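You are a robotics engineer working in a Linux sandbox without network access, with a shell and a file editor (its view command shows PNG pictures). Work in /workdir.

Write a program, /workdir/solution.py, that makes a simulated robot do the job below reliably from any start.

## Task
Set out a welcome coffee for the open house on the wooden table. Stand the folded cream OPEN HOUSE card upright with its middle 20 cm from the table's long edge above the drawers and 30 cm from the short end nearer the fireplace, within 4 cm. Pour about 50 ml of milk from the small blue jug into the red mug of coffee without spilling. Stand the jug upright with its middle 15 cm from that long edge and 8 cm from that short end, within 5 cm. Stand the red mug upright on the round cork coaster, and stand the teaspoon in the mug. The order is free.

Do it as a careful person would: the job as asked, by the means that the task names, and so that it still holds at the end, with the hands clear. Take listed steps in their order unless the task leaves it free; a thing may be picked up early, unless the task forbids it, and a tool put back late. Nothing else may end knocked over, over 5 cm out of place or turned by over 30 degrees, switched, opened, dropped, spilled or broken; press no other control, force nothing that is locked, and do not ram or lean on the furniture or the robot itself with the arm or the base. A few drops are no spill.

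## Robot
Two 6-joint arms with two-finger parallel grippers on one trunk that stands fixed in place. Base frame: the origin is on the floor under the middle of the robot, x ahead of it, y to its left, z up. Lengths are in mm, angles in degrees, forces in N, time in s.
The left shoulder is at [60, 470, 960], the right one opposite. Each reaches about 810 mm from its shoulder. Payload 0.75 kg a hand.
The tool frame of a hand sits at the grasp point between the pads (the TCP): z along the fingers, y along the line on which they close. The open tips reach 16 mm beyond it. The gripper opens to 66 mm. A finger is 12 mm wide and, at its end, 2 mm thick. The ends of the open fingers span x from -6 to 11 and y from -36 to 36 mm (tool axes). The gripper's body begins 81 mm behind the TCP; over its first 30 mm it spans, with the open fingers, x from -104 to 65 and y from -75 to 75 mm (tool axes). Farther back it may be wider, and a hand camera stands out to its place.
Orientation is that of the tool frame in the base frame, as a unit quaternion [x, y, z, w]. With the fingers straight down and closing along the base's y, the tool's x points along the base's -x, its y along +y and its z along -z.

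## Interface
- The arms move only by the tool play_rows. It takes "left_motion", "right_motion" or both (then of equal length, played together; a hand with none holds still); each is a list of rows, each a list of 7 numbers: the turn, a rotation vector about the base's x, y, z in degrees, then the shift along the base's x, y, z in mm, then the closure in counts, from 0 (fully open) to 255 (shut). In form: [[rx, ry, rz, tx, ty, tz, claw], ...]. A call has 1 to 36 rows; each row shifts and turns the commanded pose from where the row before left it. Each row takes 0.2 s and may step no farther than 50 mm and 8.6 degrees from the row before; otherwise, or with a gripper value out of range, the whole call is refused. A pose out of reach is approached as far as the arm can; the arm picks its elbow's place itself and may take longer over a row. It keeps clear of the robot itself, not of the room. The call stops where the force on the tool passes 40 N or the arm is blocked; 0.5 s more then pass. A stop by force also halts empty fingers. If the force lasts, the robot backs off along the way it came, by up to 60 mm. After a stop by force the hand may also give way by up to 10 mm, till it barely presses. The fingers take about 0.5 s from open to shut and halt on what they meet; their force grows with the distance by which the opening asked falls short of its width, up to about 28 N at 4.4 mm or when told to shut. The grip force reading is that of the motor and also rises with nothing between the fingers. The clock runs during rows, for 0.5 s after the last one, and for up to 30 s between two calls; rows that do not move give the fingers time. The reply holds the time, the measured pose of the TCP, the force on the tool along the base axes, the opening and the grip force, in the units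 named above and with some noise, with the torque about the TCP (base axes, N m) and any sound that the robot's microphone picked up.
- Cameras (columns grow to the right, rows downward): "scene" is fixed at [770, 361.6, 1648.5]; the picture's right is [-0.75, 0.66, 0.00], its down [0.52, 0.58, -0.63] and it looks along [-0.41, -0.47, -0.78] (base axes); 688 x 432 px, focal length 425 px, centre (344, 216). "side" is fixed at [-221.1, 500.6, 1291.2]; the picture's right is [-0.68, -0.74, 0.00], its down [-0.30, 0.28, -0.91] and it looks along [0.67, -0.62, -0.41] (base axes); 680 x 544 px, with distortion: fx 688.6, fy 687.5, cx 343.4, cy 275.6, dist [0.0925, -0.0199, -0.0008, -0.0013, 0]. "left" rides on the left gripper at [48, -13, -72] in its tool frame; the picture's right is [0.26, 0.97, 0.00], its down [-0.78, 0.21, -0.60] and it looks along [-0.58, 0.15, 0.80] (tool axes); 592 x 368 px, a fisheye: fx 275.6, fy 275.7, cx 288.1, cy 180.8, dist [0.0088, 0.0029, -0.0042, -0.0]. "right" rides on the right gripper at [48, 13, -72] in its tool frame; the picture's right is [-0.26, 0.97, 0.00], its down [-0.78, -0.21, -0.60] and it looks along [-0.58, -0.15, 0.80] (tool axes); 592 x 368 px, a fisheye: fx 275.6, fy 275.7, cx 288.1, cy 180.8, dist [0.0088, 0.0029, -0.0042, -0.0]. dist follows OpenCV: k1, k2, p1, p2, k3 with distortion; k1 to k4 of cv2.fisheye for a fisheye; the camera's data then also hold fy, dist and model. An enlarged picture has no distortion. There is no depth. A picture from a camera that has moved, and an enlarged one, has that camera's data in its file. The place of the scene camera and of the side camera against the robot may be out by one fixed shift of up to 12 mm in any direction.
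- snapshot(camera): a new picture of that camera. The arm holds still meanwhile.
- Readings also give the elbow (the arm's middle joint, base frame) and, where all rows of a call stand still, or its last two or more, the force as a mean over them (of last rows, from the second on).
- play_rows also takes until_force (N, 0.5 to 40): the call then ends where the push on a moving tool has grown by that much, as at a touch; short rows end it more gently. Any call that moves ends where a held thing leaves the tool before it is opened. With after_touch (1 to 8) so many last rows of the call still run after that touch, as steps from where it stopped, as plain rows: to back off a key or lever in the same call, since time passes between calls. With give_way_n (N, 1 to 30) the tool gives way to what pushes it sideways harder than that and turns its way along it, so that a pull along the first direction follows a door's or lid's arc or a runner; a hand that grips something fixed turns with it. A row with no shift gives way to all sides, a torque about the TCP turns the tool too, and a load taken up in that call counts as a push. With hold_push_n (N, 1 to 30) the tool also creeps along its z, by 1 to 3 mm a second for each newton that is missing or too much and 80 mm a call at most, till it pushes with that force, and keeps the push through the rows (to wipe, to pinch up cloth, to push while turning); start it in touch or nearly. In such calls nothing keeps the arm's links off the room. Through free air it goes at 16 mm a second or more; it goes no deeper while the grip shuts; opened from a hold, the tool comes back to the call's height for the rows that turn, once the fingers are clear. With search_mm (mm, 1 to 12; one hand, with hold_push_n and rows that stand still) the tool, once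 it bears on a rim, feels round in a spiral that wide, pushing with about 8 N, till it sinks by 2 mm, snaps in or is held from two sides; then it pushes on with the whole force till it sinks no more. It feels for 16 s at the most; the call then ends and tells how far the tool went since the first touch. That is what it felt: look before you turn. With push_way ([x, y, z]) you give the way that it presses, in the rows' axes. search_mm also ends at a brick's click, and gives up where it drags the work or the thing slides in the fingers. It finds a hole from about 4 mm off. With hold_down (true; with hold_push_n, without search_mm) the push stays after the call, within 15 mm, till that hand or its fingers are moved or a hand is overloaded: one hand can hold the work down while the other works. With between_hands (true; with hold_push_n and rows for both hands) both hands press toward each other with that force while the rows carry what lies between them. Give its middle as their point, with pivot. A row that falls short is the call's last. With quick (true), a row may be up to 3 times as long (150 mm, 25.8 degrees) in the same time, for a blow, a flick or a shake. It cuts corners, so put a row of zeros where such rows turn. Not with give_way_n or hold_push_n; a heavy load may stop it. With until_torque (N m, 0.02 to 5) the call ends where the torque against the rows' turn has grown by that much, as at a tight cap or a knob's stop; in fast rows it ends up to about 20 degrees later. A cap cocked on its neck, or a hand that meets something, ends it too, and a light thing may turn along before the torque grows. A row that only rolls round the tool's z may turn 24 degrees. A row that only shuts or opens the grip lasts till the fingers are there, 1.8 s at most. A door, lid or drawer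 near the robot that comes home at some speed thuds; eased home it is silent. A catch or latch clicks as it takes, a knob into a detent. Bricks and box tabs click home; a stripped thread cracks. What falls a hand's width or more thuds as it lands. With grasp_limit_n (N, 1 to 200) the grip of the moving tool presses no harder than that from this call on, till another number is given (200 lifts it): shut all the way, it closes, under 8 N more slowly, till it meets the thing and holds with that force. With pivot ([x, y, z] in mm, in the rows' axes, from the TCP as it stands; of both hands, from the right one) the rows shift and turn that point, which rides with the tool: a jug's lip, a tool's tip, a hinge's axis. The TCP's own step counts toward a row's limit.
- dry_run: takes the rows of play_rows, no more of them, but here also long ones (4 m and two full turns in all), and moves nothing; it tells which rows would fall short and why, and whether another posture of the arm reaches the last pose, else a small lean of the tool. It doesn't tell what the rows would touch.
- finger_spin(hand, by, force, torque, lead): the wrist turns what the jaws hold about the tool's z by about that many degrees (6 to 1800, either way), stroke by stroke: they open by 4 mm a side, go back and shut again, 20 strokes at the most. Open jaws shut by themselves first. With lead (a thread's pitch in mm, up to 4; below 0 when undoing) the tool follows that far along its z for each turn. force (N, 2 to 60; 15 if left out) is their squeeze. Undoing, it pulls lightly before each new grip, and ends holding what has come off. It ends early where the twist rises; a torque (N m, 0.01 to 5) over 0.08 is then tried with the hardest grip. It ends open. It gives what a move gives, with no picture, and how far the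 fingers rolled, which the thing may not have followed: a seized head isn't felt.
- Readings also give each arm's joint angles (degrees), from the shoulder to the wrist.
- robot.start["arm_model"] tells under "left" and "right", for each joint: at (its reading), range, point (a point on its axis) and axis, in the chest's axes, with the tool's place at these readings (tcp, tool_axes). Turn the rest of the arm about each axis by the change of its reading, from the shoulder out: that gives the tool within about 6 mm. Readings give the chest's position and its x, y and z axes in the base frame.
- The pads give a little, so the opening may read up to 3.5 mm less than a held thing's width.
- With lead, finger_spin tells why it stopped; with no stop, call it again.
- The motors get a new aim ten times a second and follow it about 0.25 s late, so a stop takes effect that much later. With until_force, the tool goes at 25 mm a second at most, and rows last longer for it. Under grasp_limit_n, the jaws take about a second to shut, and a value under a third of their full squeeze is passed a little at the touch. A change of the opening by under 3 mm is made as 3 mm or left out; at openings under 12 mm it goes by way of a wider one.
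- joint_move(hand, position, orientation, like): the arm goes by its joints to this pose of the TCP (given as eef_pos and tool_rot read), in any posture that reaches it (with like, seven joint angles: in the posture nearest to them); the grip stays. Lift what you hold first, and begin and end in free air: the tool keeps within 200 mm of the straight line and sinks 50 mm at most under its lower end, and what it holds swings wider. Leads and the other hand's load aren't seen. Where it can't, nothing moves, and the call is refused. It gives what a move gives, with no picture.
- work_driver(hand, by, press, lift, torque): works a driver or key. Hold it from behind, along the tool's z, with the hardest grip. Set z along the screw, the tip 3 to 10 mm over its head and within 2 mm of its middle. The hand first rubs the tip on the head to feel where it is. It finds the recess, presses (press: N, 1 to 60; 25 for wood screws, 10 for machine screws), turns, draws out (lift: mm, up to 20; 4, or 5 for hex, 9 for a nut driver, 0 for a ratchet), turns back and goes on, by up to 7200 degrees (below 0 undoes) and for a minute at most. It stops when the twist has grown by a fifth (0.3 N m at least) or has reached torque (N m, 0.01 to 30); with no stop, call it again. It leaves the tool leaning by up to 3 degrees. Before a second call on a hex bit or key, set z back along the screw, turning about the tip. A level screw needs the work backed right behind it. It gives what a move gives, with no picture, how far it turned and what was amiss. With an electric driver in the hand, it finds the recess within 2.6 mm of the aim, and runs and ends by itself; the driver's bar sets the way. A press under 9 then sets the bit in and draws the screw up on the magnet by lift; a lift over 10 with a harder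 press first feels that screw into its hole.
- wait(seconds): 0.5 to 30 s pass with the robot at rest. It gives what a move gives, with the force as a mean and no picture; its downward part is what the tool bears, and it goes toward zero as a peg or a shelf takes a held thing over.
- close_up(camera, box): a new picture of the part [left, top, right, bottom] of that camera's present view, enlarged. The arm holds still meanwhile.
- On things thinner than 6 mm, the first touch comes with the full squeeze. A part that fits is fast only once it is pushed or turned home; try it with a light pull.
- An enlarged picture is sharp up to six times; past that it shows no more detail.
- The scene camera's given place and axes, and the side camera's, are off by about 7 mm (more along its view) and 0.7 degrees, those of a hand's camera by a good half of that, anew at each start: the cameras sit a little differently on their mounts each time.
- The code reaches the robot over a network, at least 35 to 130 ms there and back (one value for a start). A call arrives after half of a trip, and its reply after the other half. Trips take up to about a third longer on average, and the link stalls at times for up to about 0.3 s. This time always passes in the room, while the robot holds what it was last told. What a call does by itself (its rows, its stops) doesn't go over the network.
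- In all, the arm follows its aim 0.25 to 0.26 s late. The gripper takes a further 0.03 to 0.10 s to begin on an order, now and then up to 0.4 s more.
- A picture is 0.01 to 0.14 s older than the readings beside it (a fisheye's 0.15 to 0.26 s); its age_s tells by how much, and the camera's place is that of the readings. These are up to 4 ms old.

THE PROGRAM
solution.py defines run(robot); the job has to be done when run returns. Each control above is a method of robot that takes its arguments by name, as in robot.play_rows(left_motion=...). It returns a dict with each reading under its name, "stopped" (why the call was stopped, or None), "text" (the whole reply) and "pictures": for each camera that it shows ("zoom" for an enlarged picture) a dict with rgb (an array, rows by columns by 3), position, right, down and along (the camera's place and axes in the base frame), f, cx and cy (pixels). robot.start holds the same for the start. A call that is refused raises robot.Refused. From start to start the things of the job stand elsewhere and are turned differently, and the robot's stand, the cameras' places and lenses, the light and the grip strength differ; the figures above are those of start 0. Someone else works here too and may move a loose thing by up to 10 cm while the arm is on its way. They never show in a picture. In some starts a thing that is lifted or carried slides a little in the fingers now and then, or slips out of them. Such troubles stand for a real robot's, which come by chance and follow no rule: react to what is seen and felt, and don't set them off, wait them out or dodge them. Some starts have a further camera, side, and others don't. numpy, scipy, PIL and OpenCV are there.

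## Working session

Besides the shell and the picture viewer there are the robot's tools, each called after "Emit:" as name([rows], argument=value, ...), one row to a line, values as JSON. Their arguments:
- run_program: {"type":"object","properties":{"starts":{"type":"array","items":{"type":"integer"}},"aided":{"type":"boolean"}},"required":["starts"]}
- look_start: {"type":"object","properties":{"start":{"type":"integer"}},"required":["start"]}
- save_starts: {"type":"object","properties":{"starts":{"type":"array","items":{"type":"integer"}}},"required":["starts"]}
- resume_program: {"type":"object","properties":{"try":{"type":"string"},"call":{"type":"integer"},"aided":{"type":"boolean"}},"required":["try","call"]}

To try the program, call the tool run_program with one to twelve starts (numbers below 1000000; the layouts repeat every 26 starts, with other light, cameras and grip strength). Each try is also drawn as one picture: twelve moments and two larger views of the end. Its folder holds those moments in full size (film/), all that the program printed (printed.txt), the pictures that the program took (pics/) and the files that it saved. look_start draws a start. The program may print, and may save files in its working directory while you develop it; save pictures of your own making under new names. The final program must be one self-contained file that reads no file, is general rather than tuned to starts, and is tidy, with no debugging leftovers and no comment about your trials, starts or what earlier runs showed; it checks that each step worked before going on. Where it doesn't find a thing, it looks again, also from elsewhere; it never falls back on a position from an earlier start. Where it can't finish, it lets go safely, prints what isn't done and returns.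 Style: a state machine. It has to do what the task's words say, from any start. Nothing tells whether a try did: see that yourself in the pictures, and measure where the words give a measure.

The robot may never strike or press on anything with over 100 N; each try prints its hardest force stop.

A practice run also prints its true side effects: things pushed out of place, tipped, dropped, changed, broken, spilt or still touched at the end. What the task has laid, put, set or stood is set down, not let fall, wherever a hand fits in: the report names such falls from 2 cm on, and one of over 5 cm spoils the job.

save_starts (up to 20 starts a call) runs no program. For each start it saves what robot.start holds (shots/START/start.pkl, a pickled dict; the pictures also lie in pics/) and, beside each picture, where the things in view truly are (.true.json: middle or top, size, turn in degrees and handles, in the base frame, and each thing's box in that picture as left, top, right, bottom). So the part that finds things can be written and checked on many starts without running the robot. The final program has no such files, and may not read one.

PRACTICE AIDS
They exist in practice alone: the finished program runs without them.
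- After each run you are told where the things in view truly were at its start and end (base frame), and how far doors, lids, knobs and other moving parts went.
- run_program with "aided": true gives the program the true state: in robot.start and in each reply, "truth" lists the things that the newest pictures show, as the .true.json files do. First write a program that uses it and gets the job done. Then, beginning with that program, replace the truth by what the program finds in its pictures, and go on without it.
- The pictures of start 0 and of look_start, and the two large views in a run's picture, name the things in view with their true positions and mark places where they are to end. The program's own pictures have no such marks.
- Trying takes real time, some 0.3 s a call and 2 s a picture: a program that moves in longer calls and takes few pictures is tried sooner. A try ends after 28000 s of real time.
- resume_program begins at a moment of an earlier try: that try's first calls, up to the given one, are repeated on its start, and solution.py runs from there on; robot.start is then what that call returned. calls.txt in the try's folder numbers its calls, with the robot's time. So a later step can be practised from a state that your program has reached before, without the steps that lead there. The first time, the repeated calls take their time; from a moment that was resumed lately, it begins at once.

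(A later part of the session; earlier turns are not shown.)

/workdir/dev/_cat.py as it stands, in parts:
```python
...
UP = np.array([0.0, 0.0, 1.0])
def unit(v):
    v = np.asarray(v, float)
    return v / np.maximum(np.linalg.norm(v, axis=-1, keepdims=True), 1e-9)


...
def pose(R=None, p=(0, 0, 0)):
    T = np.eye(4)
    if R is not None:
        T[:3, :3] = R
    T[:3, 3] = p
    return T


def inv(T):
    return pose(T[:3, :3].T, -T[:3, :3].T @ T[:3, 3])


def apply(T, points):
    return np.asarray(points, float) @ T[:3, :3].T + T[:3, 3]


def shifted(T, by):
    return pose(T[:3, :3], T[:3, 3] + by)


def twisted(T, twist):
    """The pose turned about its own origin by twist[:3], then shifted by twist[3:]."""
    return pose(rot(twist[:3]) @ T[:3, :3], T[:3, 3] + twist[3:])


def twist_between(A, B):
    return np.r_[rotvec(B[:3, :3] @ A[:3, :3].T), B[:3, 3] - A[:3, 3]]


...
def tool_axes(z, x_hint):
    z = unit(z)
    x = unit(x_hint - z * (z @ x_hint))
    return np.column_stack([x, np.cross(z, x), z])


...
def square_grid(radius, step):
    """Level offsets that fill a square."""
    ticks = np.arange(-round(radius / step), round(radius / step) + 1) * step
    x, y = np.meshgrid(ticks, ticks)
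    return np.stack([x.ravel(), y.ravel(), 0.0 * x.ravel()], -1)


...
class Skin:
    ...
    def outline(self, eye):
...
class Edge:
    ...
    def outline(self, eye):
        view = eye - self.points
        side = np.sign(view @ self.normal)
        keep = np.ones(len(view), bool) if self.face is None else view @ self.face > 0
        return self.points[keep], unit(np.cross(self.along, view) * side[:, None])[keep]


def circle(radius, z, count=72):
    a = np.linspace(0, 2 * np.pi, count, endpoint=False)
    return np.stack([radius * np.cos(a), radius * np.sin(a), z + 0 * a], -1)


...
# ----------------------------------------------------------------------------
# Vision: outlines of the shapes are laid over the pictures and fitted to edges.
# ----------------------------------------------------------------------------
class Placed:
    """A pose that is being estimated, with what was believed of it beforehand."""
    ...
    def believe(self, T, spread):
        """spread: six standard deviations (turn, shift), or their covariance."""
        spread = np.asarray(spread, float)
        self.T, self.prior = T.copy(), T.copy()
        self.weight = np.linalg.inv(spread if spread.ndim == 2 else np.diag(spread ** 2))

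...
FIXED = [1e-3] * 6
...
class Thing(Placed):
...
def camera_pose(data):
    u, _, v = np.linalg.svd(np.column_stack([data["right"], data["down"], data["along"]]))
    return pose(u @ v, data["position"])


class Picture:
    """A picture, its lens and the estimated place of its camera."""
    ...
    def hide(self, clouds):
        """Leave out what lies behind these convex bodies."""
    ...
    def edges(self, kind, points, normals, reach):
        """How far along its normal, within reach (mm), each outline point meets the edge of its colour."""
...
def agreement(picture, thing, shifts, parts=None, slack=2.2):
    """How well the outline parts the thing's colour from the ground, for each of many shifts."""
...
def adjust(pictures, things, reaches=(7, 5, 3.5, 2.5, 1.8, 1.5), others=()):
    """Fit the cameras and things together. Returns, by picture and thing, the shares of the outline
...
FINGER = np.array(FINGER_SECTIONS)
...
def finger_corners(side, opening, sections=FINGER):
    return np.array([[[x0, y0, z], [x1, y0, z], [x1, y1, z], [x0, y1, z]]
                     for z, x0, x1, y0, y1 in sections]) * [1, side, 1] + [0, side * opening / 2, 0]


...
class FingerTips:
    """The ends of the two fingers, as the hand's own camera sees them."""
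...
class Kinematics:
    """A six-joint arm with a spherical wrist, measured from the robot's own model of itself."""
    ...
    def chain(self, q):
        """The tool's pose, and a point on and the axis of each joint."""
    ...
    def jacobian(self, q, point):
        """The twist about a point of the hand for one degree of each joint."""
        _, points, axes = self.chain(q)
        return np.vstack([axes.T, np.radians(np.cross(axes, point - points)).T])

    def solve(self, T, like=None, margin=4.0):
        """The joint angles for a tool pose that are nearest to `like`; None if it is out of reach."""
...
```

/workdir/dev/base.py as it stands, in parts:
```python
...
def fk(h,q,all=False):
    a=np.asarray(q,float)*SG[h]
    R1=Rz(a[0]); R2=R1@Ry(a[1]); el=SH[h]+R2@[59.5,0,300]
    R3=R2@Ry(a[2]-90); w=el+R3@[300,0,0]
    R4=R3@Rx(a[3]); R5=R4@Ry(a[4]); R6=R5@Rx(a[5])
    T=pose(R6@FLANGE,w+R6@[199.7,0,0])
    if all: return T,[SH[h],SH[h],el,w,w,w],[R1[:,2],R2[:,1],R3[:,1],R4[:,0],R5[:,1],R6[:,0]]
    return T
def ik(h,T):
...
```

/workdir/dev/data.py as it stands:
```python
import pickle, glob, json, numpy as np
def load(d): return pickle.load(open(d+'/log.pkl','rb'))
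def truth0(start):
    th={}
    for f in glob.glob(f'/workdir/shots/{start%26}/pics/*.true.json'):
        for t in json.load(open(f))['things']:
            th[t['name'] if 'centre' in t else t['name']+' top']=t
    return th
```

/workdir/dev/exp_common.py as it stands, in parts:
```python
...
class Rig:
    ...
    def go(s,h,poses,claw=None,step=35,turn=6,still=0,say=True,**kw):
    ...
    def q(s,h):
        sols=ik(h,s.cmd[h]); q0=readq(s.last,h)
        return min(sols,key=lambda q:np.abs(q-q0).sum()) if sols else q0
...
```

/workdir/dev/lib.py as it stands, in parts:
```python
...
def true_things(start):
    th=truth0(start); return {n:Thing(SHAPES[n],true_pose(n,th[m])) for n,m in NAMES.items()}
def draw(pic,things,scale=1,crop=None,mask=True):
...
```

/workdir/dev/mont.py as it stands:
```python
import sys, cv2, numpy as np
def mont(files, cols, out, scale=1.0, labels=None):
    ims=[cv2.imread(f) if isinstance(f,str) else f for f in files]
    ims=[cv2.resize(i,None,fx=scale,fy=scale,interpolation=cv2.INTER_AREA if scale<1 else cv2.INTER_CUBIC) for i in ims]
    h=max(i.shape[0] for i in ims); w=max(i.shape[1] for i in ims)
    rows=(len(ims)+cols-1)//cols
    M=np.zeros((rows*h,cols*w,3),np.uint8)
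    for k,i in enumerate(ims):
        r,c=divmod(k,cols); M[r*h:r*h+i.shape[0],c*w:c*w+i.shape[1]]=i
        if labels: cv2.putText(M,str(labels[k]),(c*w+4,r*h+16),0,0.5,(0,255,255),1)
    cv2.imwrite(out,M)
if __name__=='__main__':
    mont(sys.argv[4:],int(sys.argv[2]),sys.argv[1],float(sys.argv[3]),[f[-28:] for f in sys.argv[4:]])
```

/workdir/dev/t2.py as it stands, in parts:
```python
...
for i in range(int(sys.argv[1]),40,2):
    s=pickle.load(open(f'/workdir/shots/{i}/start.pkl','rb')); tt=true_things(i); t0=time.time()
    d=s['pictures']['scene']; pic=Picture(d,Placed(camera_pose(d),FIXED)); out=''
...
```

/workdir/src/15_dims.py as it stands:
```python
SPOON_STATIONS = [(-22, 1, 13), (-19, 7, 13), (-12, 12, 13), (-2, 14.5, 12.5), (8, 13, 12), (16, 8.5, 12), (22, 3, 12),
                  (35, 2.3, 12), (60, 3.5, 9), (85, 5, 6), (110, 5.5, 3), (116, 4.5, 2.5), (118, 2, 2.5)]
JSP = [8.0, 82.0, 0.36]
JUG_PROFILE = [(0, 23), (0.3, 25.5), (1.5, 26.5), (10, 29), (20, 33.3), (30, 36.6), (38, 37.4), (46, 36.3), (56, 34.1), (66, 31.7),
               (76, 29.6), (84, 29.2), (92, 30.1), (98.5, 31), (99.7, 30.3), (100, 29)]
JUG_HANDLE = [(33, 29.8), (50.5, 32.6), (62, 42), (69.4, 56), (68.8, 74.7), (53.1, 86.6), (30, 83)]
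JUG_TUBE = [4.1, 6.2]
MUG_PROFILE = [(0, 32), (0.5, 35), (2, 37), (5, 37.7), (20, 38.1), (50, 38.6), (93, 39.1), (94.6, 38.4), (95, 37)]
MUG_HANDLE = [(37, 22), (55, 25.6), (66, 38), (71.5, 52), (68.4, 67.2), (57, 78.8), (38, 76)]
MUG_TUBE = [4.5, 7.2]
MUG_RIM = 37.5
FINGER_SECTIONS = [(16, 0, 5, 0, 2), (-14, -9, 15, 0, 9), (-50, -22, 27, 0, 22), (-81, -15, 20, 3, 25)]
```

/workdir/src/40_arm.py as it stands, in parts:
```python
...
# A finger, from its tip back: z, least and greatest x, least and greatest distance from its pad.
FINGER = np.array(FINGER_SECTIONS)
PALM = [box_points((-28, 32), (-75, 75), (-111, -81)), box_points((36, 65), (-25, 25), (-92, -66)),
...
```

View /workdir/dev/m1.png

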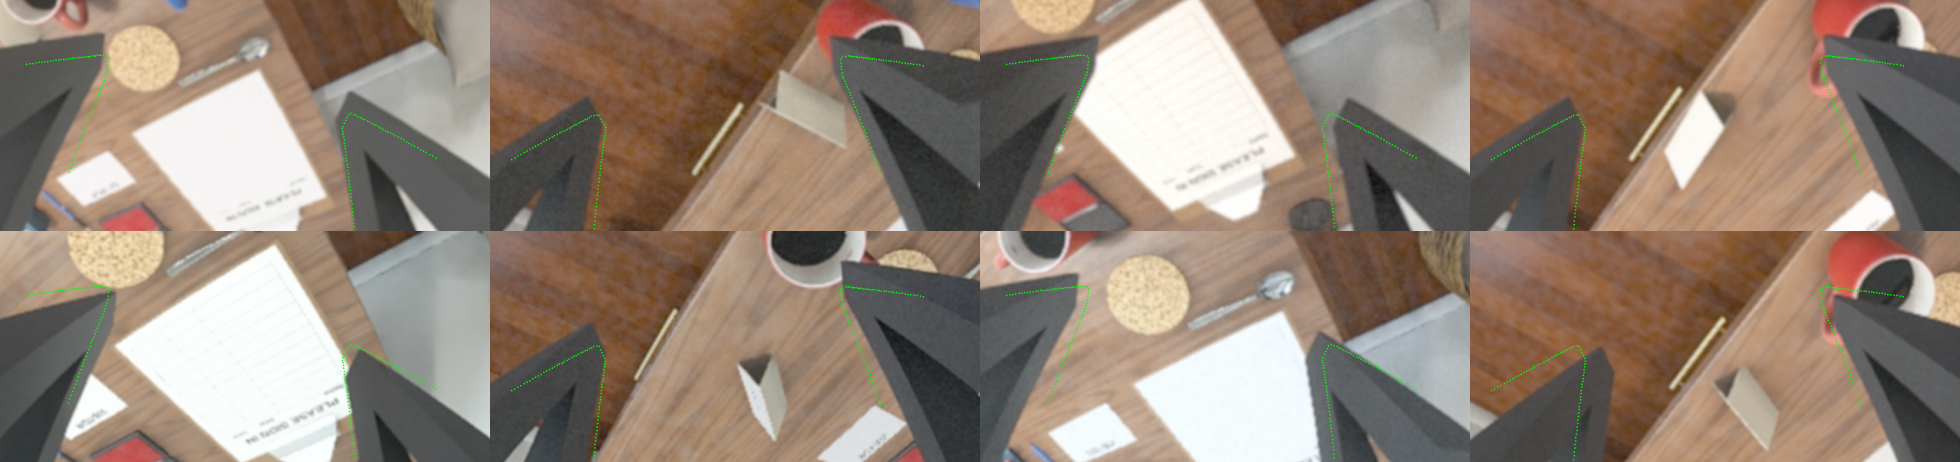

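```bash
cd /workdir/dev; cat > fing.py <<'E'
from lib import *
import _cat
from scipy.optimize import least_squares
from scipy.spatial.transform import Rotation
M={'left':np.array([[0.2561, -0.7757, -0.5767, 48.2], [0.9666, 0.2056, 0.1528, -12.85], [0.0, -0.5966, 0.8025, -72.3], [0.0, 0.0, 0.0, 1.0]]),
'right':np.array([[-0.2561, -0.7757, -0.5767, 48.2], [0.9666, -0.2056, -0.1528, 12.85], [-0.0, -0.5966, 0.8025, -71.9], [0.0, 0.0, 0.0, 1.0]])}
M['right'][2,3]=-72.3
V=[]
for i in range(40):
    s=pickle.load(open(f'/workdir/shots/{i}/start.pkl','rb'))
    for h in('left','right'): V.append([h,Picture(s['pictures'][h],Placed(M[h],FIXED)),s[h+'_width'],None])
L=load('/workdir/runs/004_start22'); 
P=np.array([2,7,0,2, -9,17,0,10.])
def setP(P): _cat.FINGER[0,1:]=P[:4]; _cat.FINGER[1,1:]=P[4:]
SP=[.3,.3,.3,2.5,2.5,2.5]
for it in range(4):
    setP(P); obs=[]
    for v in V:
        t=Thing(FingerTips(v[2]),pose(),SP); g=square_grid(9,1.)@M[v[0]][:3,:3].T
        t.T=shifted(t.T,g[agreement(v[1],t,g,slack=1.0).argmax()])
        sh=adjust([v[1]],[t],(2.5,2,1.5,1,1)); v[3]=t
        p,n=t.outline(v[1].camera.at)['dark']; off,met,_=v[1].edges('dark',p,n,1.5)
        if sh[0,0,0]>0.6: obs.append((v,(p+n*off[:,None])[met]))
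    def res(x):
        setP(x[:8]); out=[]
        for k,(v,e) in enumerate(obs):
            T=twisted(pose(),x[8+6*k:14+6*k]); eye=apply(inv(T),v[1].camera.at); q=apply(inv(T),e)-eye; d=np.linalg.norm(q,axis=1); side=np.sign((q+eye)[:,1])
            r=np.zeros(len(q))
            for sd in(1,-1):
                c=finger_corners(sd,v[2],_cat.FINGER[:2]).reshape(-1,3)-eye; f=c@tool_axes(c.mean(0),np.array([1.,0,0]))
                hull=cv2.convexHull((f[:,:2]/f[:,2:]).astype(np.float32),returnPoints=False).ravel()
                ns=[unit(np.cross(c[a],c[b])) for a,b in zip(hull,np.roll(hull,-1)) if min(a,b)<4]; ns=np.array([-np.sign(n@c.mean(0))*n for n in ns])
                r[side==sd]=(q[side==sd]@ns.T).max(1)
            out+=[r/0.3*.5,x[8+6*k:14+6*k]/SP*.5]
        out.append((x[:8]-[2,7,0,2,-9,17,0,10])/[5,5,.5,.5,5,5,1,5])
        return np.concatenate(out)
    x0=np.r_[P,np.concatenate([twist_between(pose(),v[3].T) for v,e in obs])]
    from scipy.sparse import lil_matrix
    n=len(res(x0)); S=lil_matrix((n,len(x0)),dtype=int); S[:,:8]=1; a=0
    for k,(v,e) in enumerate(obs): S[a:a+len(e)+6,8+6*k:14+6*k]=1; a+=len(e)+6
    r=least_squares(res,x0,jac_sparsity=S,loss='soft_l1',max_nfev=15,diff_step=1e-4); P=r.x[:8]; X=r.x[8:].reshape(-1,6)
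    print(len(obs),np.round(P,2).tolist(),np.median(np.abs(r.fun)),X.mean(0),X.std(0))
setP(P); ims=[]
for v in V[4:12]:
    v[3].shape=FingerTips(v[2]); im=draw(v[1],[v[3]],2)[150:480,250:950]
    ims.append((255*(im/255.)**.6).astype(np.uint8))
mont(ims,4,'m1.png',0.7)
E
time python3 fing.py
```

```text
62 [2.0, 7.0, 0.0, 2.0, -9.0, 17.0, 0.0, 10.0] 0.5298058525686211 [-0.1  2.5  0.  -1.1 -0.4  1.6] [0.7 0.7 0.4 3.5 2.5 3.7]
62 [2.0, 7.0, 0.0, 2.0, -9.0, 17.0, 0.0, 10.0] 0.5303162923573463 [-0.1  2.5  0.  -1.1 -0.4  1.6] [0.7 0.7 0.4 3.5 2.5 3.7]
62 [2.0, 7.0, 0.0, 2.0, -9.0, 17.0, 0.0, 10.0] 0.5287511404023899 [-0.   2.5  0.  -1.1 -0.4  1.6] [0.7 0.7 0.4 3.5 2.5 3.7]
63 [2.0, 7.0, 0.0, 2.0, -9.0, 17.0, 0.0, 10.0] 0.4727412535884814 [-0.   2.6  0.  -0.8 -0.4  1. ] [0.7 0.7 0.4 3.5 2.5 3.8]
real	0m48.578s
user	0m47.846s
sys	0m0.729s
```

View /workdir/dev/m1.png

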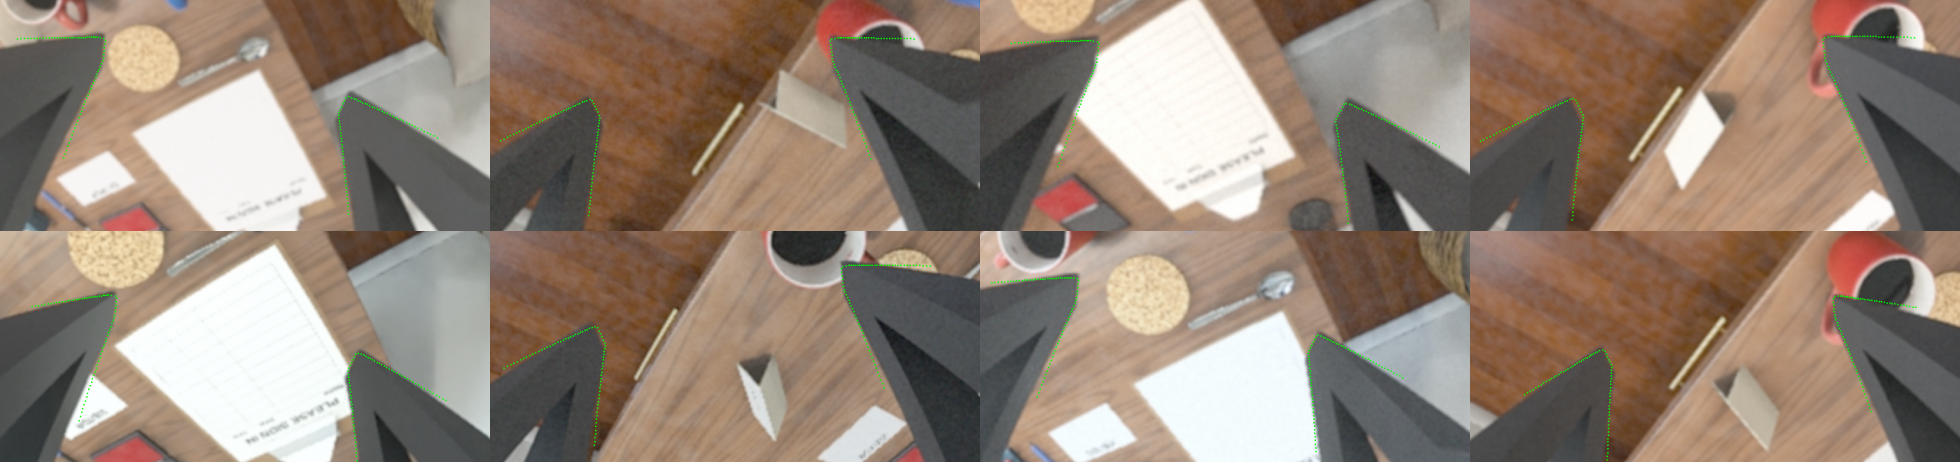

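```bash
cd /workdir; sed -i 's/FINGER = np.array(FINGER_SECTIONS)/FINGER = np.array(FINGER_SECTIONS, float)/' src/40_arm.py; cd dev; sed -i 's/P=np.array(\[2,7,0,2, -9,17,0,10.\])/P=np.array([2,8,0,2, -6,15,0,8.])/' fing.py; time python3 fing.py
```

```text
63 [-1.67, 8.17, 0.08, 1.46, -11.22, 14.93, 2.35, 11.97] 0.08810583483752915 [ 0.   0.1  0.1 -0.1 -0.1 -0.4] [0.2 0.7 0.5 3.4 2.5 3.9]
74 [-1.72, 8.08, -0.25, 1.49, -11.91, 14.56, 2.41, 13.06] 0.0740285339383188 [ 0.   0.   0.  -0.1 -0.1 -0.3] [0.2 0.3 0.4 3.5 2.4 3.9]
74 [-1.73, 8.1, -0.27, 1.39, -11.94, 14.52, 2.39, 13.12] 0.07509313886660592 [ 0.   0.   0.  -0.1 -0.1 -0.2] [0.2 0.2 0.3 3.4 2.4 3.8]
74 [-1.73, 8.09, -0.27, 1.4, -11.93, 14.54, 2.39, 13.04] 0.07510809458957116 [ 0.   0.   0.  -0.1 -0.1 -0.2] [0.2 0.2 0.3 3.4 2.4 3.8]
real	0m52.779s
user	0m56.152s
sys	0m0.671s
```

View /workdir/dev/m1.png

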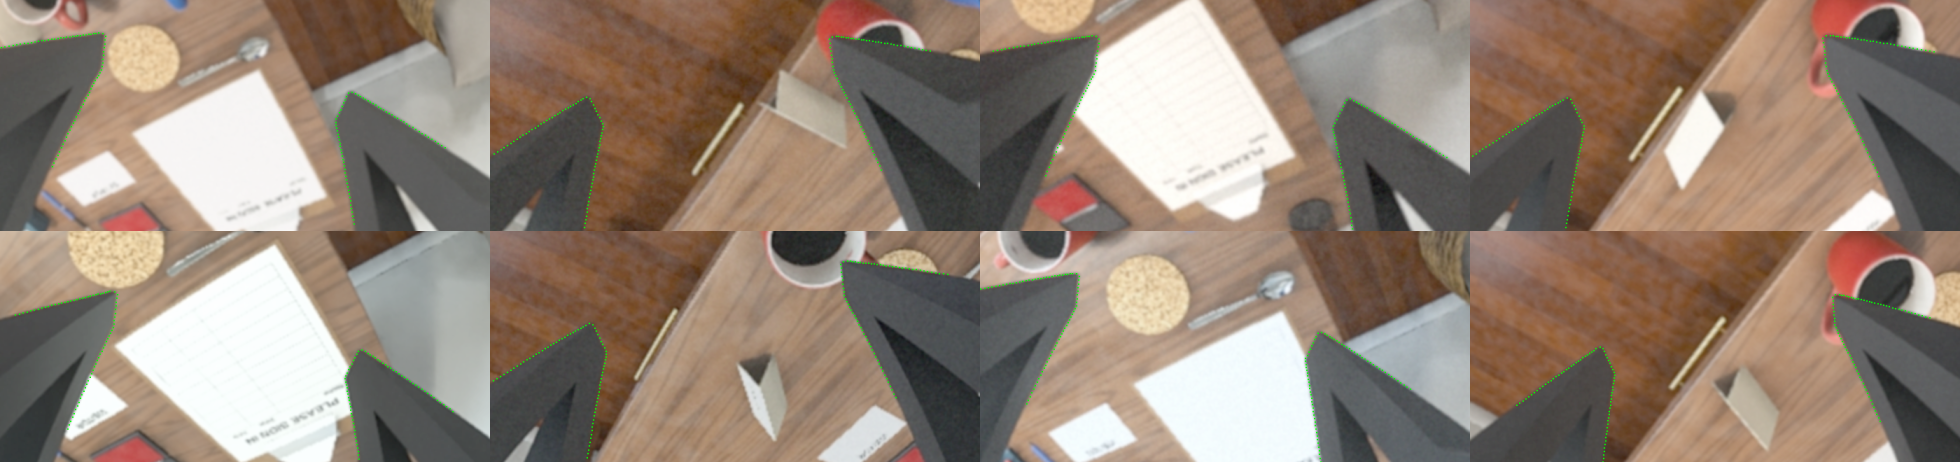

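```bash
cd /workdir; sed -i 's/^FINGER_SECTIONS.*/FINGER_SECTIONS = [(16, -1.7, 8.1, -0.3, 1.4), (-14, -11.9, 14.5, 2.4, 13), (-45, -22, 22, 3, 24), (-81, -16, 18, 3, 25)]/' src/15_dims.py; cd dev; cat >> lib.py <<'E'
from scipy.spatial.transform import Rotation
def readT(r,h): return pose(Rotation.from_quat(r[h+'_tool_rot']).as_matrix(), r[h+'_eef_pos'])
def readq(r,h): return np.array(r[h+'_joint angles'])[[0,1,3,4,5,6]]
def start_of(i): return pickle.load(open(f'/workdir/shots/{i}/start.pkl','rb'))
def calib(entries,h):
    e=entries[0]; M=inv(readT(e['read'],h))@camera_pose(e['pic'])
    M=pose(np.array([[0.2561,-0.7757,-0.5767],[0.9666,0.2056,0.1528],[0,-0.5966,0.8025]])*([[1,1,1]]*3 if h=='left' else [[-1,1,1],[1,-1,-1],[-1,1,1]]),[48.2,-12.85 if h=='left' else 12.85,-72.3])
    u,_,v=np.linalg.svd(M[:3,:3]); M[:3,:3]=u@v
    cam=Placed(M,FIXED); pics=[Picture(e['pic'],cam) for e in entries[:3]]
    t=Thing(FingerTips(65.9),pose(),[.3,.3,.3,3.5,3.5,3.5]); g=square_grid(10,1.)@M[:3,:3].T
    t.T=shifted(t.T,g[sum(agreement(p,t,g,slack=1.0) for p in pics).argmax()])
    sh=adjust(pics,[t],(2.5,2,1.5,1,1))
    return inv(t.T)@M,M,sh[:,0,0]
E
cat > herr.py <<'E'
from lib import *
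out=[]; ims=[]
for d in sorted(glob.glob('/workdir/runs/005_start*')):
    st=int(d.split('start')[1]); s0=start_of(st); L=load(d)
    for h in('left','right'):
        E=[e for e in L if e['cam']==h]
        if not E: continue
        K=Kinematics(s0['arm_model'][h],s0['chest position']); X,M,sh=calib(E,h); print(st,h,twist_between(M,X),sh,round(K.upper,1),round(K.crook,2),round(K.fore,1),round(K.hand,1))
        for e in E:
            Tr=readT(e['read'],h); q=readq(e['read'],h); tt=true_things(st); things=[tt[n] for n in('jug','mug','coaster','card')]
            for t in things: t.believe(t.T,[.01,.01,1,.5,.5,.01])
            J=K.jacobian(q,(Tr@X)[:3,3]); cov=J@np.diag(np.array([.5,.7,1,2,3,2])**2)@J.T+np.diag(np.array([.4,.4,.4,1.5,1.5,1.5])**2)
            cam=Placed(Tr@X,cov); pic=Picture(e['pic'],cam)
            pic.hide([apply(Tr,finger_corners(sd,66).reshape(-1,3)) for sd in(1,-1)])
            best=None
            for a in itertools.product((-5,0,5),(-7,-3.5,0,3.5,7),(-4,0,4)):
                cam.T=twisted(Tr@X,J[:,3:]@np.array(a)); g=square_grid(9,3.)
                sc=sum(agreement(pic,t,g,slack=3) for t in things[:3])
                if best is None or sc.max()>best[0]: best=(sc.max(),shifted(cam.T,-g[sc.argmax()]))
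            cam.T=best[1]; sh=adjust([pic],things,(8,6,5,4,3,2,1.5,1.5))[0]
            Tt=cam.T@inv(X); tw=twist_between(Tr,Tt); Jt=K.jacobian(q,Tr[:3,3])
            out.append(dict(st=st,h=h,q=q,tw=tw,J=Jt,sh=sh,qc=e['qc'],q0=e['q0'],Tr=Tr,Tt=Tt,K=None,pic=e['pic'],cam=cam.T,F=e['read'][h+'_ft_force']))
            if len(ims)<8 and len(out)%9==0: ims.append(draw(pic,things))
pickle.dump(out,open('herr.pkl','wb')); mont(ims,4,'m1.png',0.8)
for o in out[:20]: print(o['st'],o['h'],o['q'],'tw',o['tw'],'dq',np.linalg.solve(o['J'],o['tw']),round(o['sh'][:,0].sum(),1))
E
time python3 herr.py
```

```text
11 left [ 0.   0.1 -0.2  1.2 -3.2 -1. ] [0.7 0.9 0.7] 305.8 11.22 300.1 199.8
11 right [-0.3  0.1  0.3  3.1  3.8 -3.1] [0.7 0.7 0.9] 305.8 11.22 300.1 199.7
27 left [-0.   0.   0.   4.  -2.  -3.1] [0.6 0.7 0.9] 305.8 11.23 300.0 199.7
27 right [ 0.2  0.1 -0.  -1.2 -2.2  5.9] [0.9 0.7 0.9] 305.9 11.23 300.0 199.7
3 left [ 0.   0.1 -0.  -3.8 -2.2  1.7] [0.8 0.7 0.7] 305.8 11.23 300.0 199.8
3 right [ 0.1 -0.2  0.  -3.5 -0.7  3.3] [0.9 0.7 0.8] 305.9 11.24 300.0 199.7
37 left [ 0.1  0.1  0.1  0.1 -2.   4.7] [1.  0.9 0.8] 305.8 11.22 300.0 199.7
37 right [-0.2  0.1  0.2  5.5  3.5 -5.2] [0.7 1.  0.8] 305.9 11.23 300.0 199.7
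4 left [-0.1  0.2  0.1  2.6 -2.6  1.9] [0.9 0.9 0.8] 305.9 11.22 300.0 199.7
4 right [ 0.  -0.1  0.1 -3.9 -1.   0.7] [0.7 0.7 1. ] 305.9 11.23 300.0 199.8
7 left [-0.   0.1 -0.2 -2.1  1.7  1.1] [0.9 0.9 0.8] 305.8 11.22 300.0 199.7
7 right [ 0.2  0.1 -0.2  1.7 -3.5 -2.3] [0.8 0.5 0.9] 305.8 11.23 300.0 199.8
11 left [53.  22.2 79.9 38.5 53.2 49.7] tw [-1.1 -1.9 -0.  -0.9 -2.1  3.1] dq [ 0.5 -0.9  1.1 -0.  -2.2 -1.1] 3.2
11 left [52.6 27.3 80.5 38.5 51.3 19.8] tw [-1.2 -2.2  0.1 -0.7 -2.4  1.6] dq [ 0.6 -0.9  1.5  0.2 -2.8 -1.4] 3.1
11 left [  49.3   55.5   24.4   11.6   80.9 -104.2] tw [-1.5 -1.2 -1.4 -1.  -3.5  5.8] dq [ 0.1 -1.9  3.1  0.6 -2.7 -1.8] 2.6
11 left [ 64.8  16.   97.8 -29.9  33.4 -76.8] tw [-1.2 -0.2 -1.6 -4.9 -3.8  4.2] dq [ 0.3 -0.7  0.7  0.7 -1.6 -1.1] 2.1
11 left [  62.8   30.4   65.8   -6.2   49.3 -147.4] tw [-1.  -1.  -1.5 -4.3 -4.7  4.5] dq [ 0.5 -0.5  0.5  0.2 -1.4 -1.1] 3.2
11 left [ 64.1  26.3  77.9 -16.3  58.1 -35.4] tw [-1.4 -0.8 -1.6 -3.8 -6.4  1.5] dq [ 0.6 -0.4  0.7 -0.1 -2.1 -0.5] 2.7
11 left [ 63.1  47.8  34.7 -13.3  85.3 -38.7] tw [-1.3 -0.7 -1.8 -4.4 -4.6  2.4] dq [ 0.5 -2.   3.4  0.2 -3.2 -0.6] 2.9
11 left [66.8 32.2 68.5 -1.1 62.8 27.5] tw [-1.5 -1.2 -1.4 -3.6 -4.6  1. ] dq [ 0.6 -0.7  1.4 -0.3 -2.5 -0.7] 2.0
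11 left [  78.5   32.9   69.6  -45.8   49.8 -149.5] tw [-0.2  0.  -1.9 -7.  -3.6 -0.2] dq [ 0.5 -0.4  0.8  0.3 -1.4 -0.8] 3.4
11 left [62.6 33.3 66.1  6.3 64.7 38.5] tw [-1.5 -1.3 -1.1 -3.4 -4.   1.4] dq [ 0.6 -0.9  1.7 -0.2 -2.7 -0.8] 2.8
11 left [ 48.   33.7  74.9  46.4  44.3 114.2] tw [-0.7 -1.9  0.1  0.1 -1.2  5.1] dq [ 0.4 -0.9  0.9 -0.  -1.8 -1.1] 2.7
11 left [  63.5   34.9   57.4  -10.6   59.7 -119.8] tw [-1.1 -0.7 -1.8 -4.5 -4.9  4.3] dq [ 0.4 -0.7  0.8  0.4 -1.6 -1.2] 2.7
11 right [ 37.2  34.1  47.7  19.   99.6 131.2] tw [ 2.3  2.1 -2.  -2.2  0.6  4.4] dq [-1.  -0.8  1.3  3.1 -0.6  1.3] 2.8
11 right [ 49.7  34.5  43.1  -3.9  96.9 163.2] tw [ 2.5  2.2 -2.1 -4.1 -0.7  0.3] dq [-0.9 -1.5  2.4  3.2 -1.3  2. ] 3.1
11 right [24.7 33.7 74.1 37.  93.  63.5] tw [ 2.   1.5 -3.5  2.2  2.1 10.3] dq [-1.  -1.   0.7  3.2 -0.4  1.7] 2.2
11 right [ 42.   -0.9 110.6  -3.5  62.5 -51.9] tw [ 2.6  2.3 -4.  -3.9  2.5  0.8] dq [-1.  -0.2 -0.   3.4  0.3  1.9] 2.4
11 right [ 34.4   4.2 107.5  15.7  65.8 -13.5] tw [ 2.5  2.  -4.4 -1.5  4.1  4.2] dq [-0.9 -0.4  0.3  3.4 -0.1  2.3] 2.4
11 right [  62.    24.8   59.9  -20.6   86.7 -155.9] tw [ 2.7  3.2 -2.2 -3.2 -4.6  1.4] dq [-1.4 -1.3  0.9  4.  -0.1  1.3] 2.2
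11 right [  21.     4.9  106.1   19.9   55.1 -139.1] tw [ 3.5  1.6 -3.9  0.5 -0.9  6. ] dq [-1.6 -0.7  0.4  3.8  0.3  1.2] 2.8
11 right [ 45.2   5.2 107.2   3.7  64.5  31.1] tw [ 2.7  2.2 -4.5 -3.1  1.8  1.6] dq [-1.2 -0.6  0.7  3.6 -0.6  1.9] 3.0
real	1m5.734s
user	1m1.389s
sys	0m0.684s
```

View /workdir/dev/m1.png

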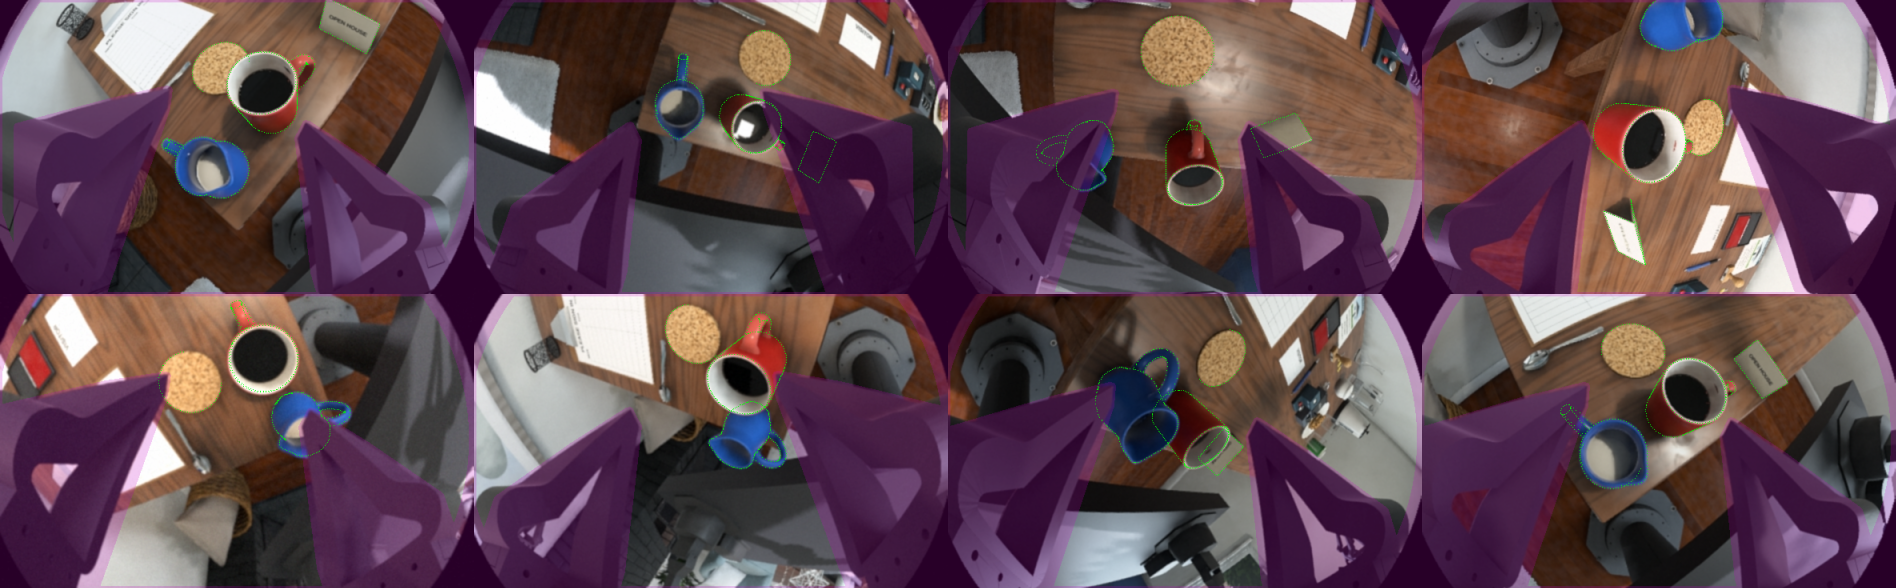

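```bash
cd /workdir/dev; cat > herr2.py <<'E'
from lib import *
O=[o for o in pickle.load(open('herr.pkl','rb')) if o['sh'][:,0].sum()>1.6]
np.set_printoptions(precision=2)
keys=sorted({(o['st'],o['h']) for o in O}); s0=start_of(0); K={h:Kinematics(s0['arm_model'][h],s0['chest position']) for h in('left','right')}
def grav(k,q):
    T,pts,ax=k.chain(q); ms=[(.8,(pts[1]+pts[2])/2,1),(.6,(pts[2]+pts[3])/2,2),(.25,pts[3],4),(.75,apply(T,[-8,0,-120]),5)]
    return np.array([sum(m*9.81*np.cross(c-pts[j],-UP)@ax[j]/1000 for m,c,last in ms if j<=last) for j in range(6)])
W=1/np.array([.3,.3,.3,1,1,1])
def fit(extra,label,mount=True):
    rows=[];y=[]
    for o in O:
        A=np.zeros((6,12*len(keys))); k=keys.index((o['st'],o['h'])); A[:,12*k:12*k+6]=o['J']; R=o['Tr'][:3,:3]
        if mount: A[:3,12*k+6:12*k+9]=R; A[3:,12*k+9:12*k+12]=R
        rows.append(np.hstack([A,extra(o)])*W[:,None]); y.append(o['tw']*W)
    A=np.vstack(rows); y=np.concatenate(y); pr=np.r_[np.tile([.3]*6+[3,3,3,1.5,1.5,1.5],len(keys)),np.full(A.shape[1]-12*len(keys),.01)]
    w=np.ones(len(y))
    for _ in range(5):
        x=np.linalg.solve(A.T@(A*w[:,None])+np.diag(pr**2),A.T@(w*y)); r=y-A@x; w=1/(1+(r/2)**2)
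    r=r.reshape(-1,6)/W; print(label,'rms',r.std(0),'mad',1.48*np.median(np.abs(r),0),'extra',x[12*len(keys):]); return x,r
none=lambda o:np.zeros((6,0))
G=lambda o:o['J'][:,1:]*grav(K[o['h']],o['q'])[1:]
S=lambda o:o['J'][:,1:]*np.tanh(grav(K[o['h']],o['q'])[1:]/.05)
D=lambda o:o['J']*np.sign(o['qc']-o['q0'])
Z=lambda o:np.eye(6)[:,3:]
fit(none,'offsets',False); fit(none,'offsets+mount'); x,r=fit(G,'grav'); fit(S,'sign'); fit(D,'dir'); fit(Z,'xyz'); x,r=fit(lambda o:np.hstack([G(o),Z(o)]),'grav+xyz')
for k,key in enumerate(keys): print(key,x[12*k:12*k+6],x[12*k+6:12*k+12])
print('tracking: read - cmd per joint')
E=np.array([o['q']-o['qc'] for o in O]); Sg=np.array([np.sign(o['qc']-o['q0']) for o in O]); Gq=np.array([grav(K[o['h']],o['q']) for o in O])
for j in range(6):
    A=np.c_[np.ones(len(O)),Sg[:,j],Gq[:,j]]; c=np.linalg.lstsq(A,E[:,j],rcond=None)[0]; print(j,c,'res',(E[:,j]-A@c).std().round(2),'raw',E[:,j].mean().round(2),E[:,j].std().round(2),'g',Gq[:,j].mean().round(2))
E
python3 herr2.py
```

```text
offsets rms [0.34 0.28 0.23 0.91 1.56 1.54] mad [0.29 0.28 0.2  0.76 0.97 1.38] extra []
offsets+mount rms [0.31 0.25 0.23 0.84 1.43 1.52] mad [0.23 0.21 0.23 0.64 0.81 1.29] extra []
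grav rms [0.32 0.25 0.22 0.84 1.41 1.52] mad [0.25 0.19 0.21 0.65 0.8  1.31] extra [ 0.    0.05  0.21 -0.14 -3.5 ]
sign rms [0.32 0.25 0.22 0.84 1.41 1.52] mad [0.24 0.19 0.2  0.64 0.81 1.29] extra [-0.28  0.31  0.03  0.02 -0.18]
dir rms [0.32 0.25 0.22 0.83 1.42 1.52] mad [0.24 0.2  0.23 0.6  0.81 1.34] extra [ 0.   -0.01  0.01 -0.02  0.02  0.03]
xyz rms [0.28 0.24 0.21 0.83 1.25 1.52] mad [0.19 0.18 0.19 0.71 0.77 1.47] extra [-3.48 -0.89 -0.6 ]
grav+xyz rms [0.28 0.23 0.2  0.82 1.25 1.5 ] mad [0.22 0.18 0.18 0.68 0.78 1.35] extra [-0.04 -0.02 -0.01 -0.01 -2.64 -4.13 -0.87 -0.  ]
(3, 'left') [ 1.34  0.84 -0.79 -4.57 -0.81 -0.12] [ 0.07 -0.14 -0.   -0.18  0.56 -0.6 ]
(3, 'right') [ 0.12  0.09  0.04  1.23 -2.01 -2.66] [ 0.12 -0.19 -0.03 -0.55  0.63 -0.05]
(4, 'left') [ 1.48  1.28 -1.32 -4.08 -1.15 -2.05] [-0.17  0.    0.02  0.42 -0.26 -1.2 ]
(4, 'right') [ 0.83  0.13  0.52 -1.93 -2.2   0.04] [ 0.01 -0.07  0.    0.06 -0.06  0.03]
(7, 'left') [-0.25  0.82 -0.65 -0.84  1.34 -0.14] [-0.12  0.04  0.    0.24  0.39  0.53]
(7, 'right') [-0.96  0.64 -0.69  1.38  1.12  2.41] [ 0.04 -0.13  0.02  0.08 -0.3   0.  ]
(11, 'left') [-0.03 -0.07  0.54  0.37 -1.69 -1.52] [-0.11 -0.24  0.01  0.19  0.25 -0.06]
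(11, 'right') [-1.34  0.37 -0.5   3.47  0.17  1.56] [-0.02 -0.13  0.02  0.04  0.14  0.27]
(27, 'left') [ 0.21  1.   -0.86 -0.68 -0.34  1.55] [-0.07 -0.18 -0.01  0.8   0.5  -0.41]
(27, 'right') [ 0.33  0.27  0.02 -0.4  -1.69  4.28] [-0.12  0.    0.04 -0.27 -0.68  0.31]
(37, 'left') [-0.02 -0.13  0.57  0.3  -1.72 -1.79] [ 0.28 -0.03  0.02  0.04  0.38 -0.02]
(37, 'right') [-1.15  0.36 -0.33  3.25 -0.01  1.86] [ 0.   -0.17  0.02  0.02 -0.12  0.17]
tracking: read - cmd per joint
0 [-0.08 -0.11  0.  ] res 0.34 raw -0.11 0.36 g 0.0
1 [-0.52 -0.97  0.19] res 0.82 raw 0.71 1.22 g 7.16
2 [ 8.22 -0.29 -2.27] res 1.46 raw -0.54 1.52 g 3.86
3 [ 0.35 -0.22  2.4 ] res 1.15 raw 0.3 1.26 g -0.01
4 [ 0.79 -0.25  3.95] res 1.45 raw 1.24 1.56 g 0.11
5 [-0.27 -0.05 26.87] res 1.05 raw -0.31 1.15 g -0.0
```

```bash
cd /workdir
cat > dev/e3.py <<'E'
def run(robot):
    g=Rig(robot); h='left'; rec=[]
    def mv(q,n,still=1):
        q0=g.q(h); g.go(h,[fk(h,q0+(q-q0)*k/n) for k in range(1,n+1)],step=50,turn=8.5,still=still,say=False)
        rec.append((g.last['t'],q.copy(),ik(h,readT(g.last,h))[0],g.last[h+'_ft_force']))
    for base in (np.array([35,15,75,10,80,10.]),np.array([35,40,35,-20,80,10.])):
        mv(base,15,2)
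        for v in list(np.arange(1,9)*1.0)+list(8-np.arange(1,17)*1.0)+list(-8+np.arange(1,9)*1.0): mv(base+v*np.array([1,.6,1,1,1,1]),1,0)
        for n in(2,4,8,16):
            mv(base+[8,-10,-10,15,15,15],n,0); mv(base,n,0)
    pickle.dump(rec,open('log.pkl','wb'))
E
cat dev/base.py dev/exp_common.py dev/e3.py > solution.py
```

```text
(no output)
```

Emit:
run_program(starts=[13,14])

```text
start 13: the program ran to its end; ended at 96 s after 82 calls; force stops 0; side effects: none; picture: runs/006_start13/film.png
truly, at the start (base frame, mm): open house sign middle [598.0, 33.0, 788.0], turned -19.0 degrees; milk jug middle [269.0, 191.0, 810.0], turned 93.0 degrees; mug middle [389.0, 90.0, 807.0], turned -31.0 degrees; coaster top [453.0, 198.0, 766.0], turned 45.0 degrees; teaspoon middle [431.0, 304.0, 767.0], turned 135.0 degrees; coffee mug top [373.0, 99.0, 767.0], turned -31.0 degrees; coaster middle [453.0, 198.0, 763.0], turned 45.0 degrees
truly, at the end (base frame, mm): open house sign middle [598.0, 33.0, 788.0], turned -19.0 degrees; milk jug middle [269.0, 191.0, 810.0], turned 93.0 degrees; mug middle [389.0, 90.0, 807.0], turned -31.0 degrees; coaster top [453.0, 198.0, 766.0], turned 45.0 degrees; teaspoon middle [431.0, 304.0, 767.0], turned 135.0 degrees; coffee mug top [373.0, 99.0, 767.0], turned -31.0 degrees; visitor card middle [700.0, 148.0, 760.0], its own corners [[628.0, 166.0, 760.0], [718.0, 77.0, 760.0], [772.0, 130.0, 760.0], [682.0, 220.0, 760.0]], 100% lying open; coaster middle [453.0, 198.0, 763.0], turned 45.0 degrees; ink pad middle [788.0, 223.0, 766.0], turned 45.0 degrees; sign-in sheet middle [603.0, 377.0, 763.0], its own corners [[428.0, 355.0, 763.0], [581.0, 202.0, 764.0], [779.0, 399.0, 764.0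], [626.0, 552.0, 764.0]], 100% lying open; pen middle [796.0, 95.0, 765.0], turned 49.0 degrees; clipboard middle [615.0, 389.0, 769.0], turned 45.0 degrees; ink pad lid middle [840.0, 274.0, 765.0], turned to 178.0 degrees (shut 0.0, open 178.0); visitor counter middle [829.0, 9.0, 785.0], turned 45.0 degrees; clipboard clip middle [705.0, 478.0, 775.0], turned to -4.5 degrees (shut -6.0, open 28.0); left table drawer middle [672.0, 36.0, 654.0], slid to 0.0 (shut 0.0, open 330.0)
truly, parts that move: ink pad lid turns from 0 (shut) to 178 (open) degrees: 178 at the start, 178 to 178 on the way, 178 at the end; clipboard clip turns from -6 (shut) to 28 (open) degrees: -4.5 at the start, -4.5 to -4.5 on the way, -4.5 at the end; left table drawer slides from 0 (shut) to 330 (open) mm: 0 at the start, 0 to 0 on the way, 0 at the end

start 14: the program ran to its end; ended at 100 s after 82 calls; force stops 0; side effects: none; picture: runs/006_start14/film.png
truly, at the start (base frame, mm): open house sign middle [569.0, -89.0, 788.0], turned -25.0 degrees; host's table top [1004.0, -57.0, 760.0], turned 45.0 degrees; milk jug middle [266.0, 226.0, 810.0], turned 44.0 degrees; mug middle [475.0, 4.0, 807.0], turned -125.0 degrees; coaster top [453.0, 198.0, 766.0], turned 45.0 degrees; teaspoon middle [431.0, 304.0, 767.0], turned 135.0 degrees; coffee mug top [485.0, 18.0, 767.0], turned -125.0 degrees; coaster middle [453.0, 198.0, 763.0], turned 45.0 degrees
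truly, at the end (base frame, mm): open house sign middle [569.0, -89.0, 788.0], turned -25.0 degrees; host's table top [1004.0, -57.0, 760.0], turned 45.0 degrees; milk jug middle [266.0, 226.0, 810.0], turned 44.0 degrees; mug middle [475.0, 4.0, 807.0], turned -125.0 degrees; coaster top [453.0, 198.0, 766.0], turned 45.0 degrees; teaspoon middle [431.0, 304.0, 767.0], turned 135.0 degrees; coffee mug top [485.0, 18.0, 767.0], turned -125.0 degrees; visitor card middle [700.0, 148.0, 760.0], its own corners [[628.0, 166.0, 760.0], [718.0, 77.0, 760.0], [772.0, 130.0, 760.0], [682.0, 220.0, 760.0]], 100% lying open; coaster middle [453.0, 198.0, 763.0], turned 45.0 degrees; ink pad middle [788.0, 223.0, 766.0], turned 45.0 degrees; sign-in sheet middle [603.0, 377.0, 763.0], its own corners [[428.0, 355.0, 763.0], [581.0, 202.0, 764.0], [779.0, 399.0, 764.0], [626.0, 552.0, 764.0]], 100% lying open; pen middle [796.0, 95.0, 765.0], turned 49.0 degrees; clipboard middle [615.0, 389.0, 769.0], turned 45.0 degrees; ink pad lid middle [840.0, 274.0, 765.0], turned to 178.0 degrees (shut 0.0, open 178.0); visitor counter middle [829.0, 9.0, 785.0], turned 45.0 degrees; clipboard clip middle [705.0, 478.0, 775.0], turned to -4.5 degrees (shut -6.0, open 28.0)
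truly, parts that move: ink pad lid turns from 0 (shut) to 178 (open) degrees: 178 at the start, 178 to 178 on the way, 178 at the end; clipboard clip turns from -6 (shut) to 28 (open) degrees: -4.5 at the start, -4.5 to -4.5 on the way, -4.5 at the end; left table drawer slides from 0 (shut) to 330 (open) mm: 0 at the start, 0 to 0 on the way, 0 at the end
```

```bash
cd /workdir/dev; cat > plot.py <<'E'
import numpy as np, cv2
def plot(series,w=900,h=150,ylim=None,title=''):
    im=np.full((h,w,3),255,np.uint8); xs=np.concatenate([s[0] for s in series]); ys=np.concatenate([s[1] for s in series])
    x0,x1=xs.min(),xs.max(); y0,y1=ylim or (ys.min()-.1,ys.max()+.1)
    f=lambda x,y:np.stack([40+(np.asarray(x)-x0)/(x1-x0)*(w-50),h-10-(np.asarray(y)-y0)/(y1-y0)*(h-20)],-1).astype(np.int32)
    st=10**np.floor(np.log10((y1-y0)/2)); st*=2 if (y1-y0)/st>10 else 1
    for y in np.arange(np.ceil(y0/st)*st,y1,st):
        p=f([x0,x1],[y,y]); cv2.line(im,tuple(p[0]),tuple(p[1]),(150,)*3 if abs(y)<1e-9 else (225,)*3); cv2.putText(im,f'{y:g}',(2,p[0][1]+4),0,.35,(0,0,0))
    for k,s in enumerate(series):
        c=[(0,0,220),(220,0,0),(0,150,0),(0,150,200),(150,0,150),(0,0,0)][k%6]; p=f(*s); cv2.polylines(im,[p],False,c)
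        for u in p: cv2.circle(im,tuple(u),2,c,-1)
    cv2.putText(im,title,(50,12),0,.45,(0,0,0)); return im
E
python3 - <<'E'
from lib import *
from plot import plot
R=[load(d) for d in sorted(glob.glob('/workdir/runs/006_*'))]
ims=[plot([(np.arange(len(r)),np.array([e[2][j]-e[1][j] for e in r])) for r in R]+[(np.arange(len(R[0])),np.r_[0,np.sign(np.diff([e[1][j] for e in R[0]]))]*.3)],title=f'joint {j} read-cmd') for j in range(6)]
mont(ims,2,'m1.png')
E
```

```text
(no output)
```

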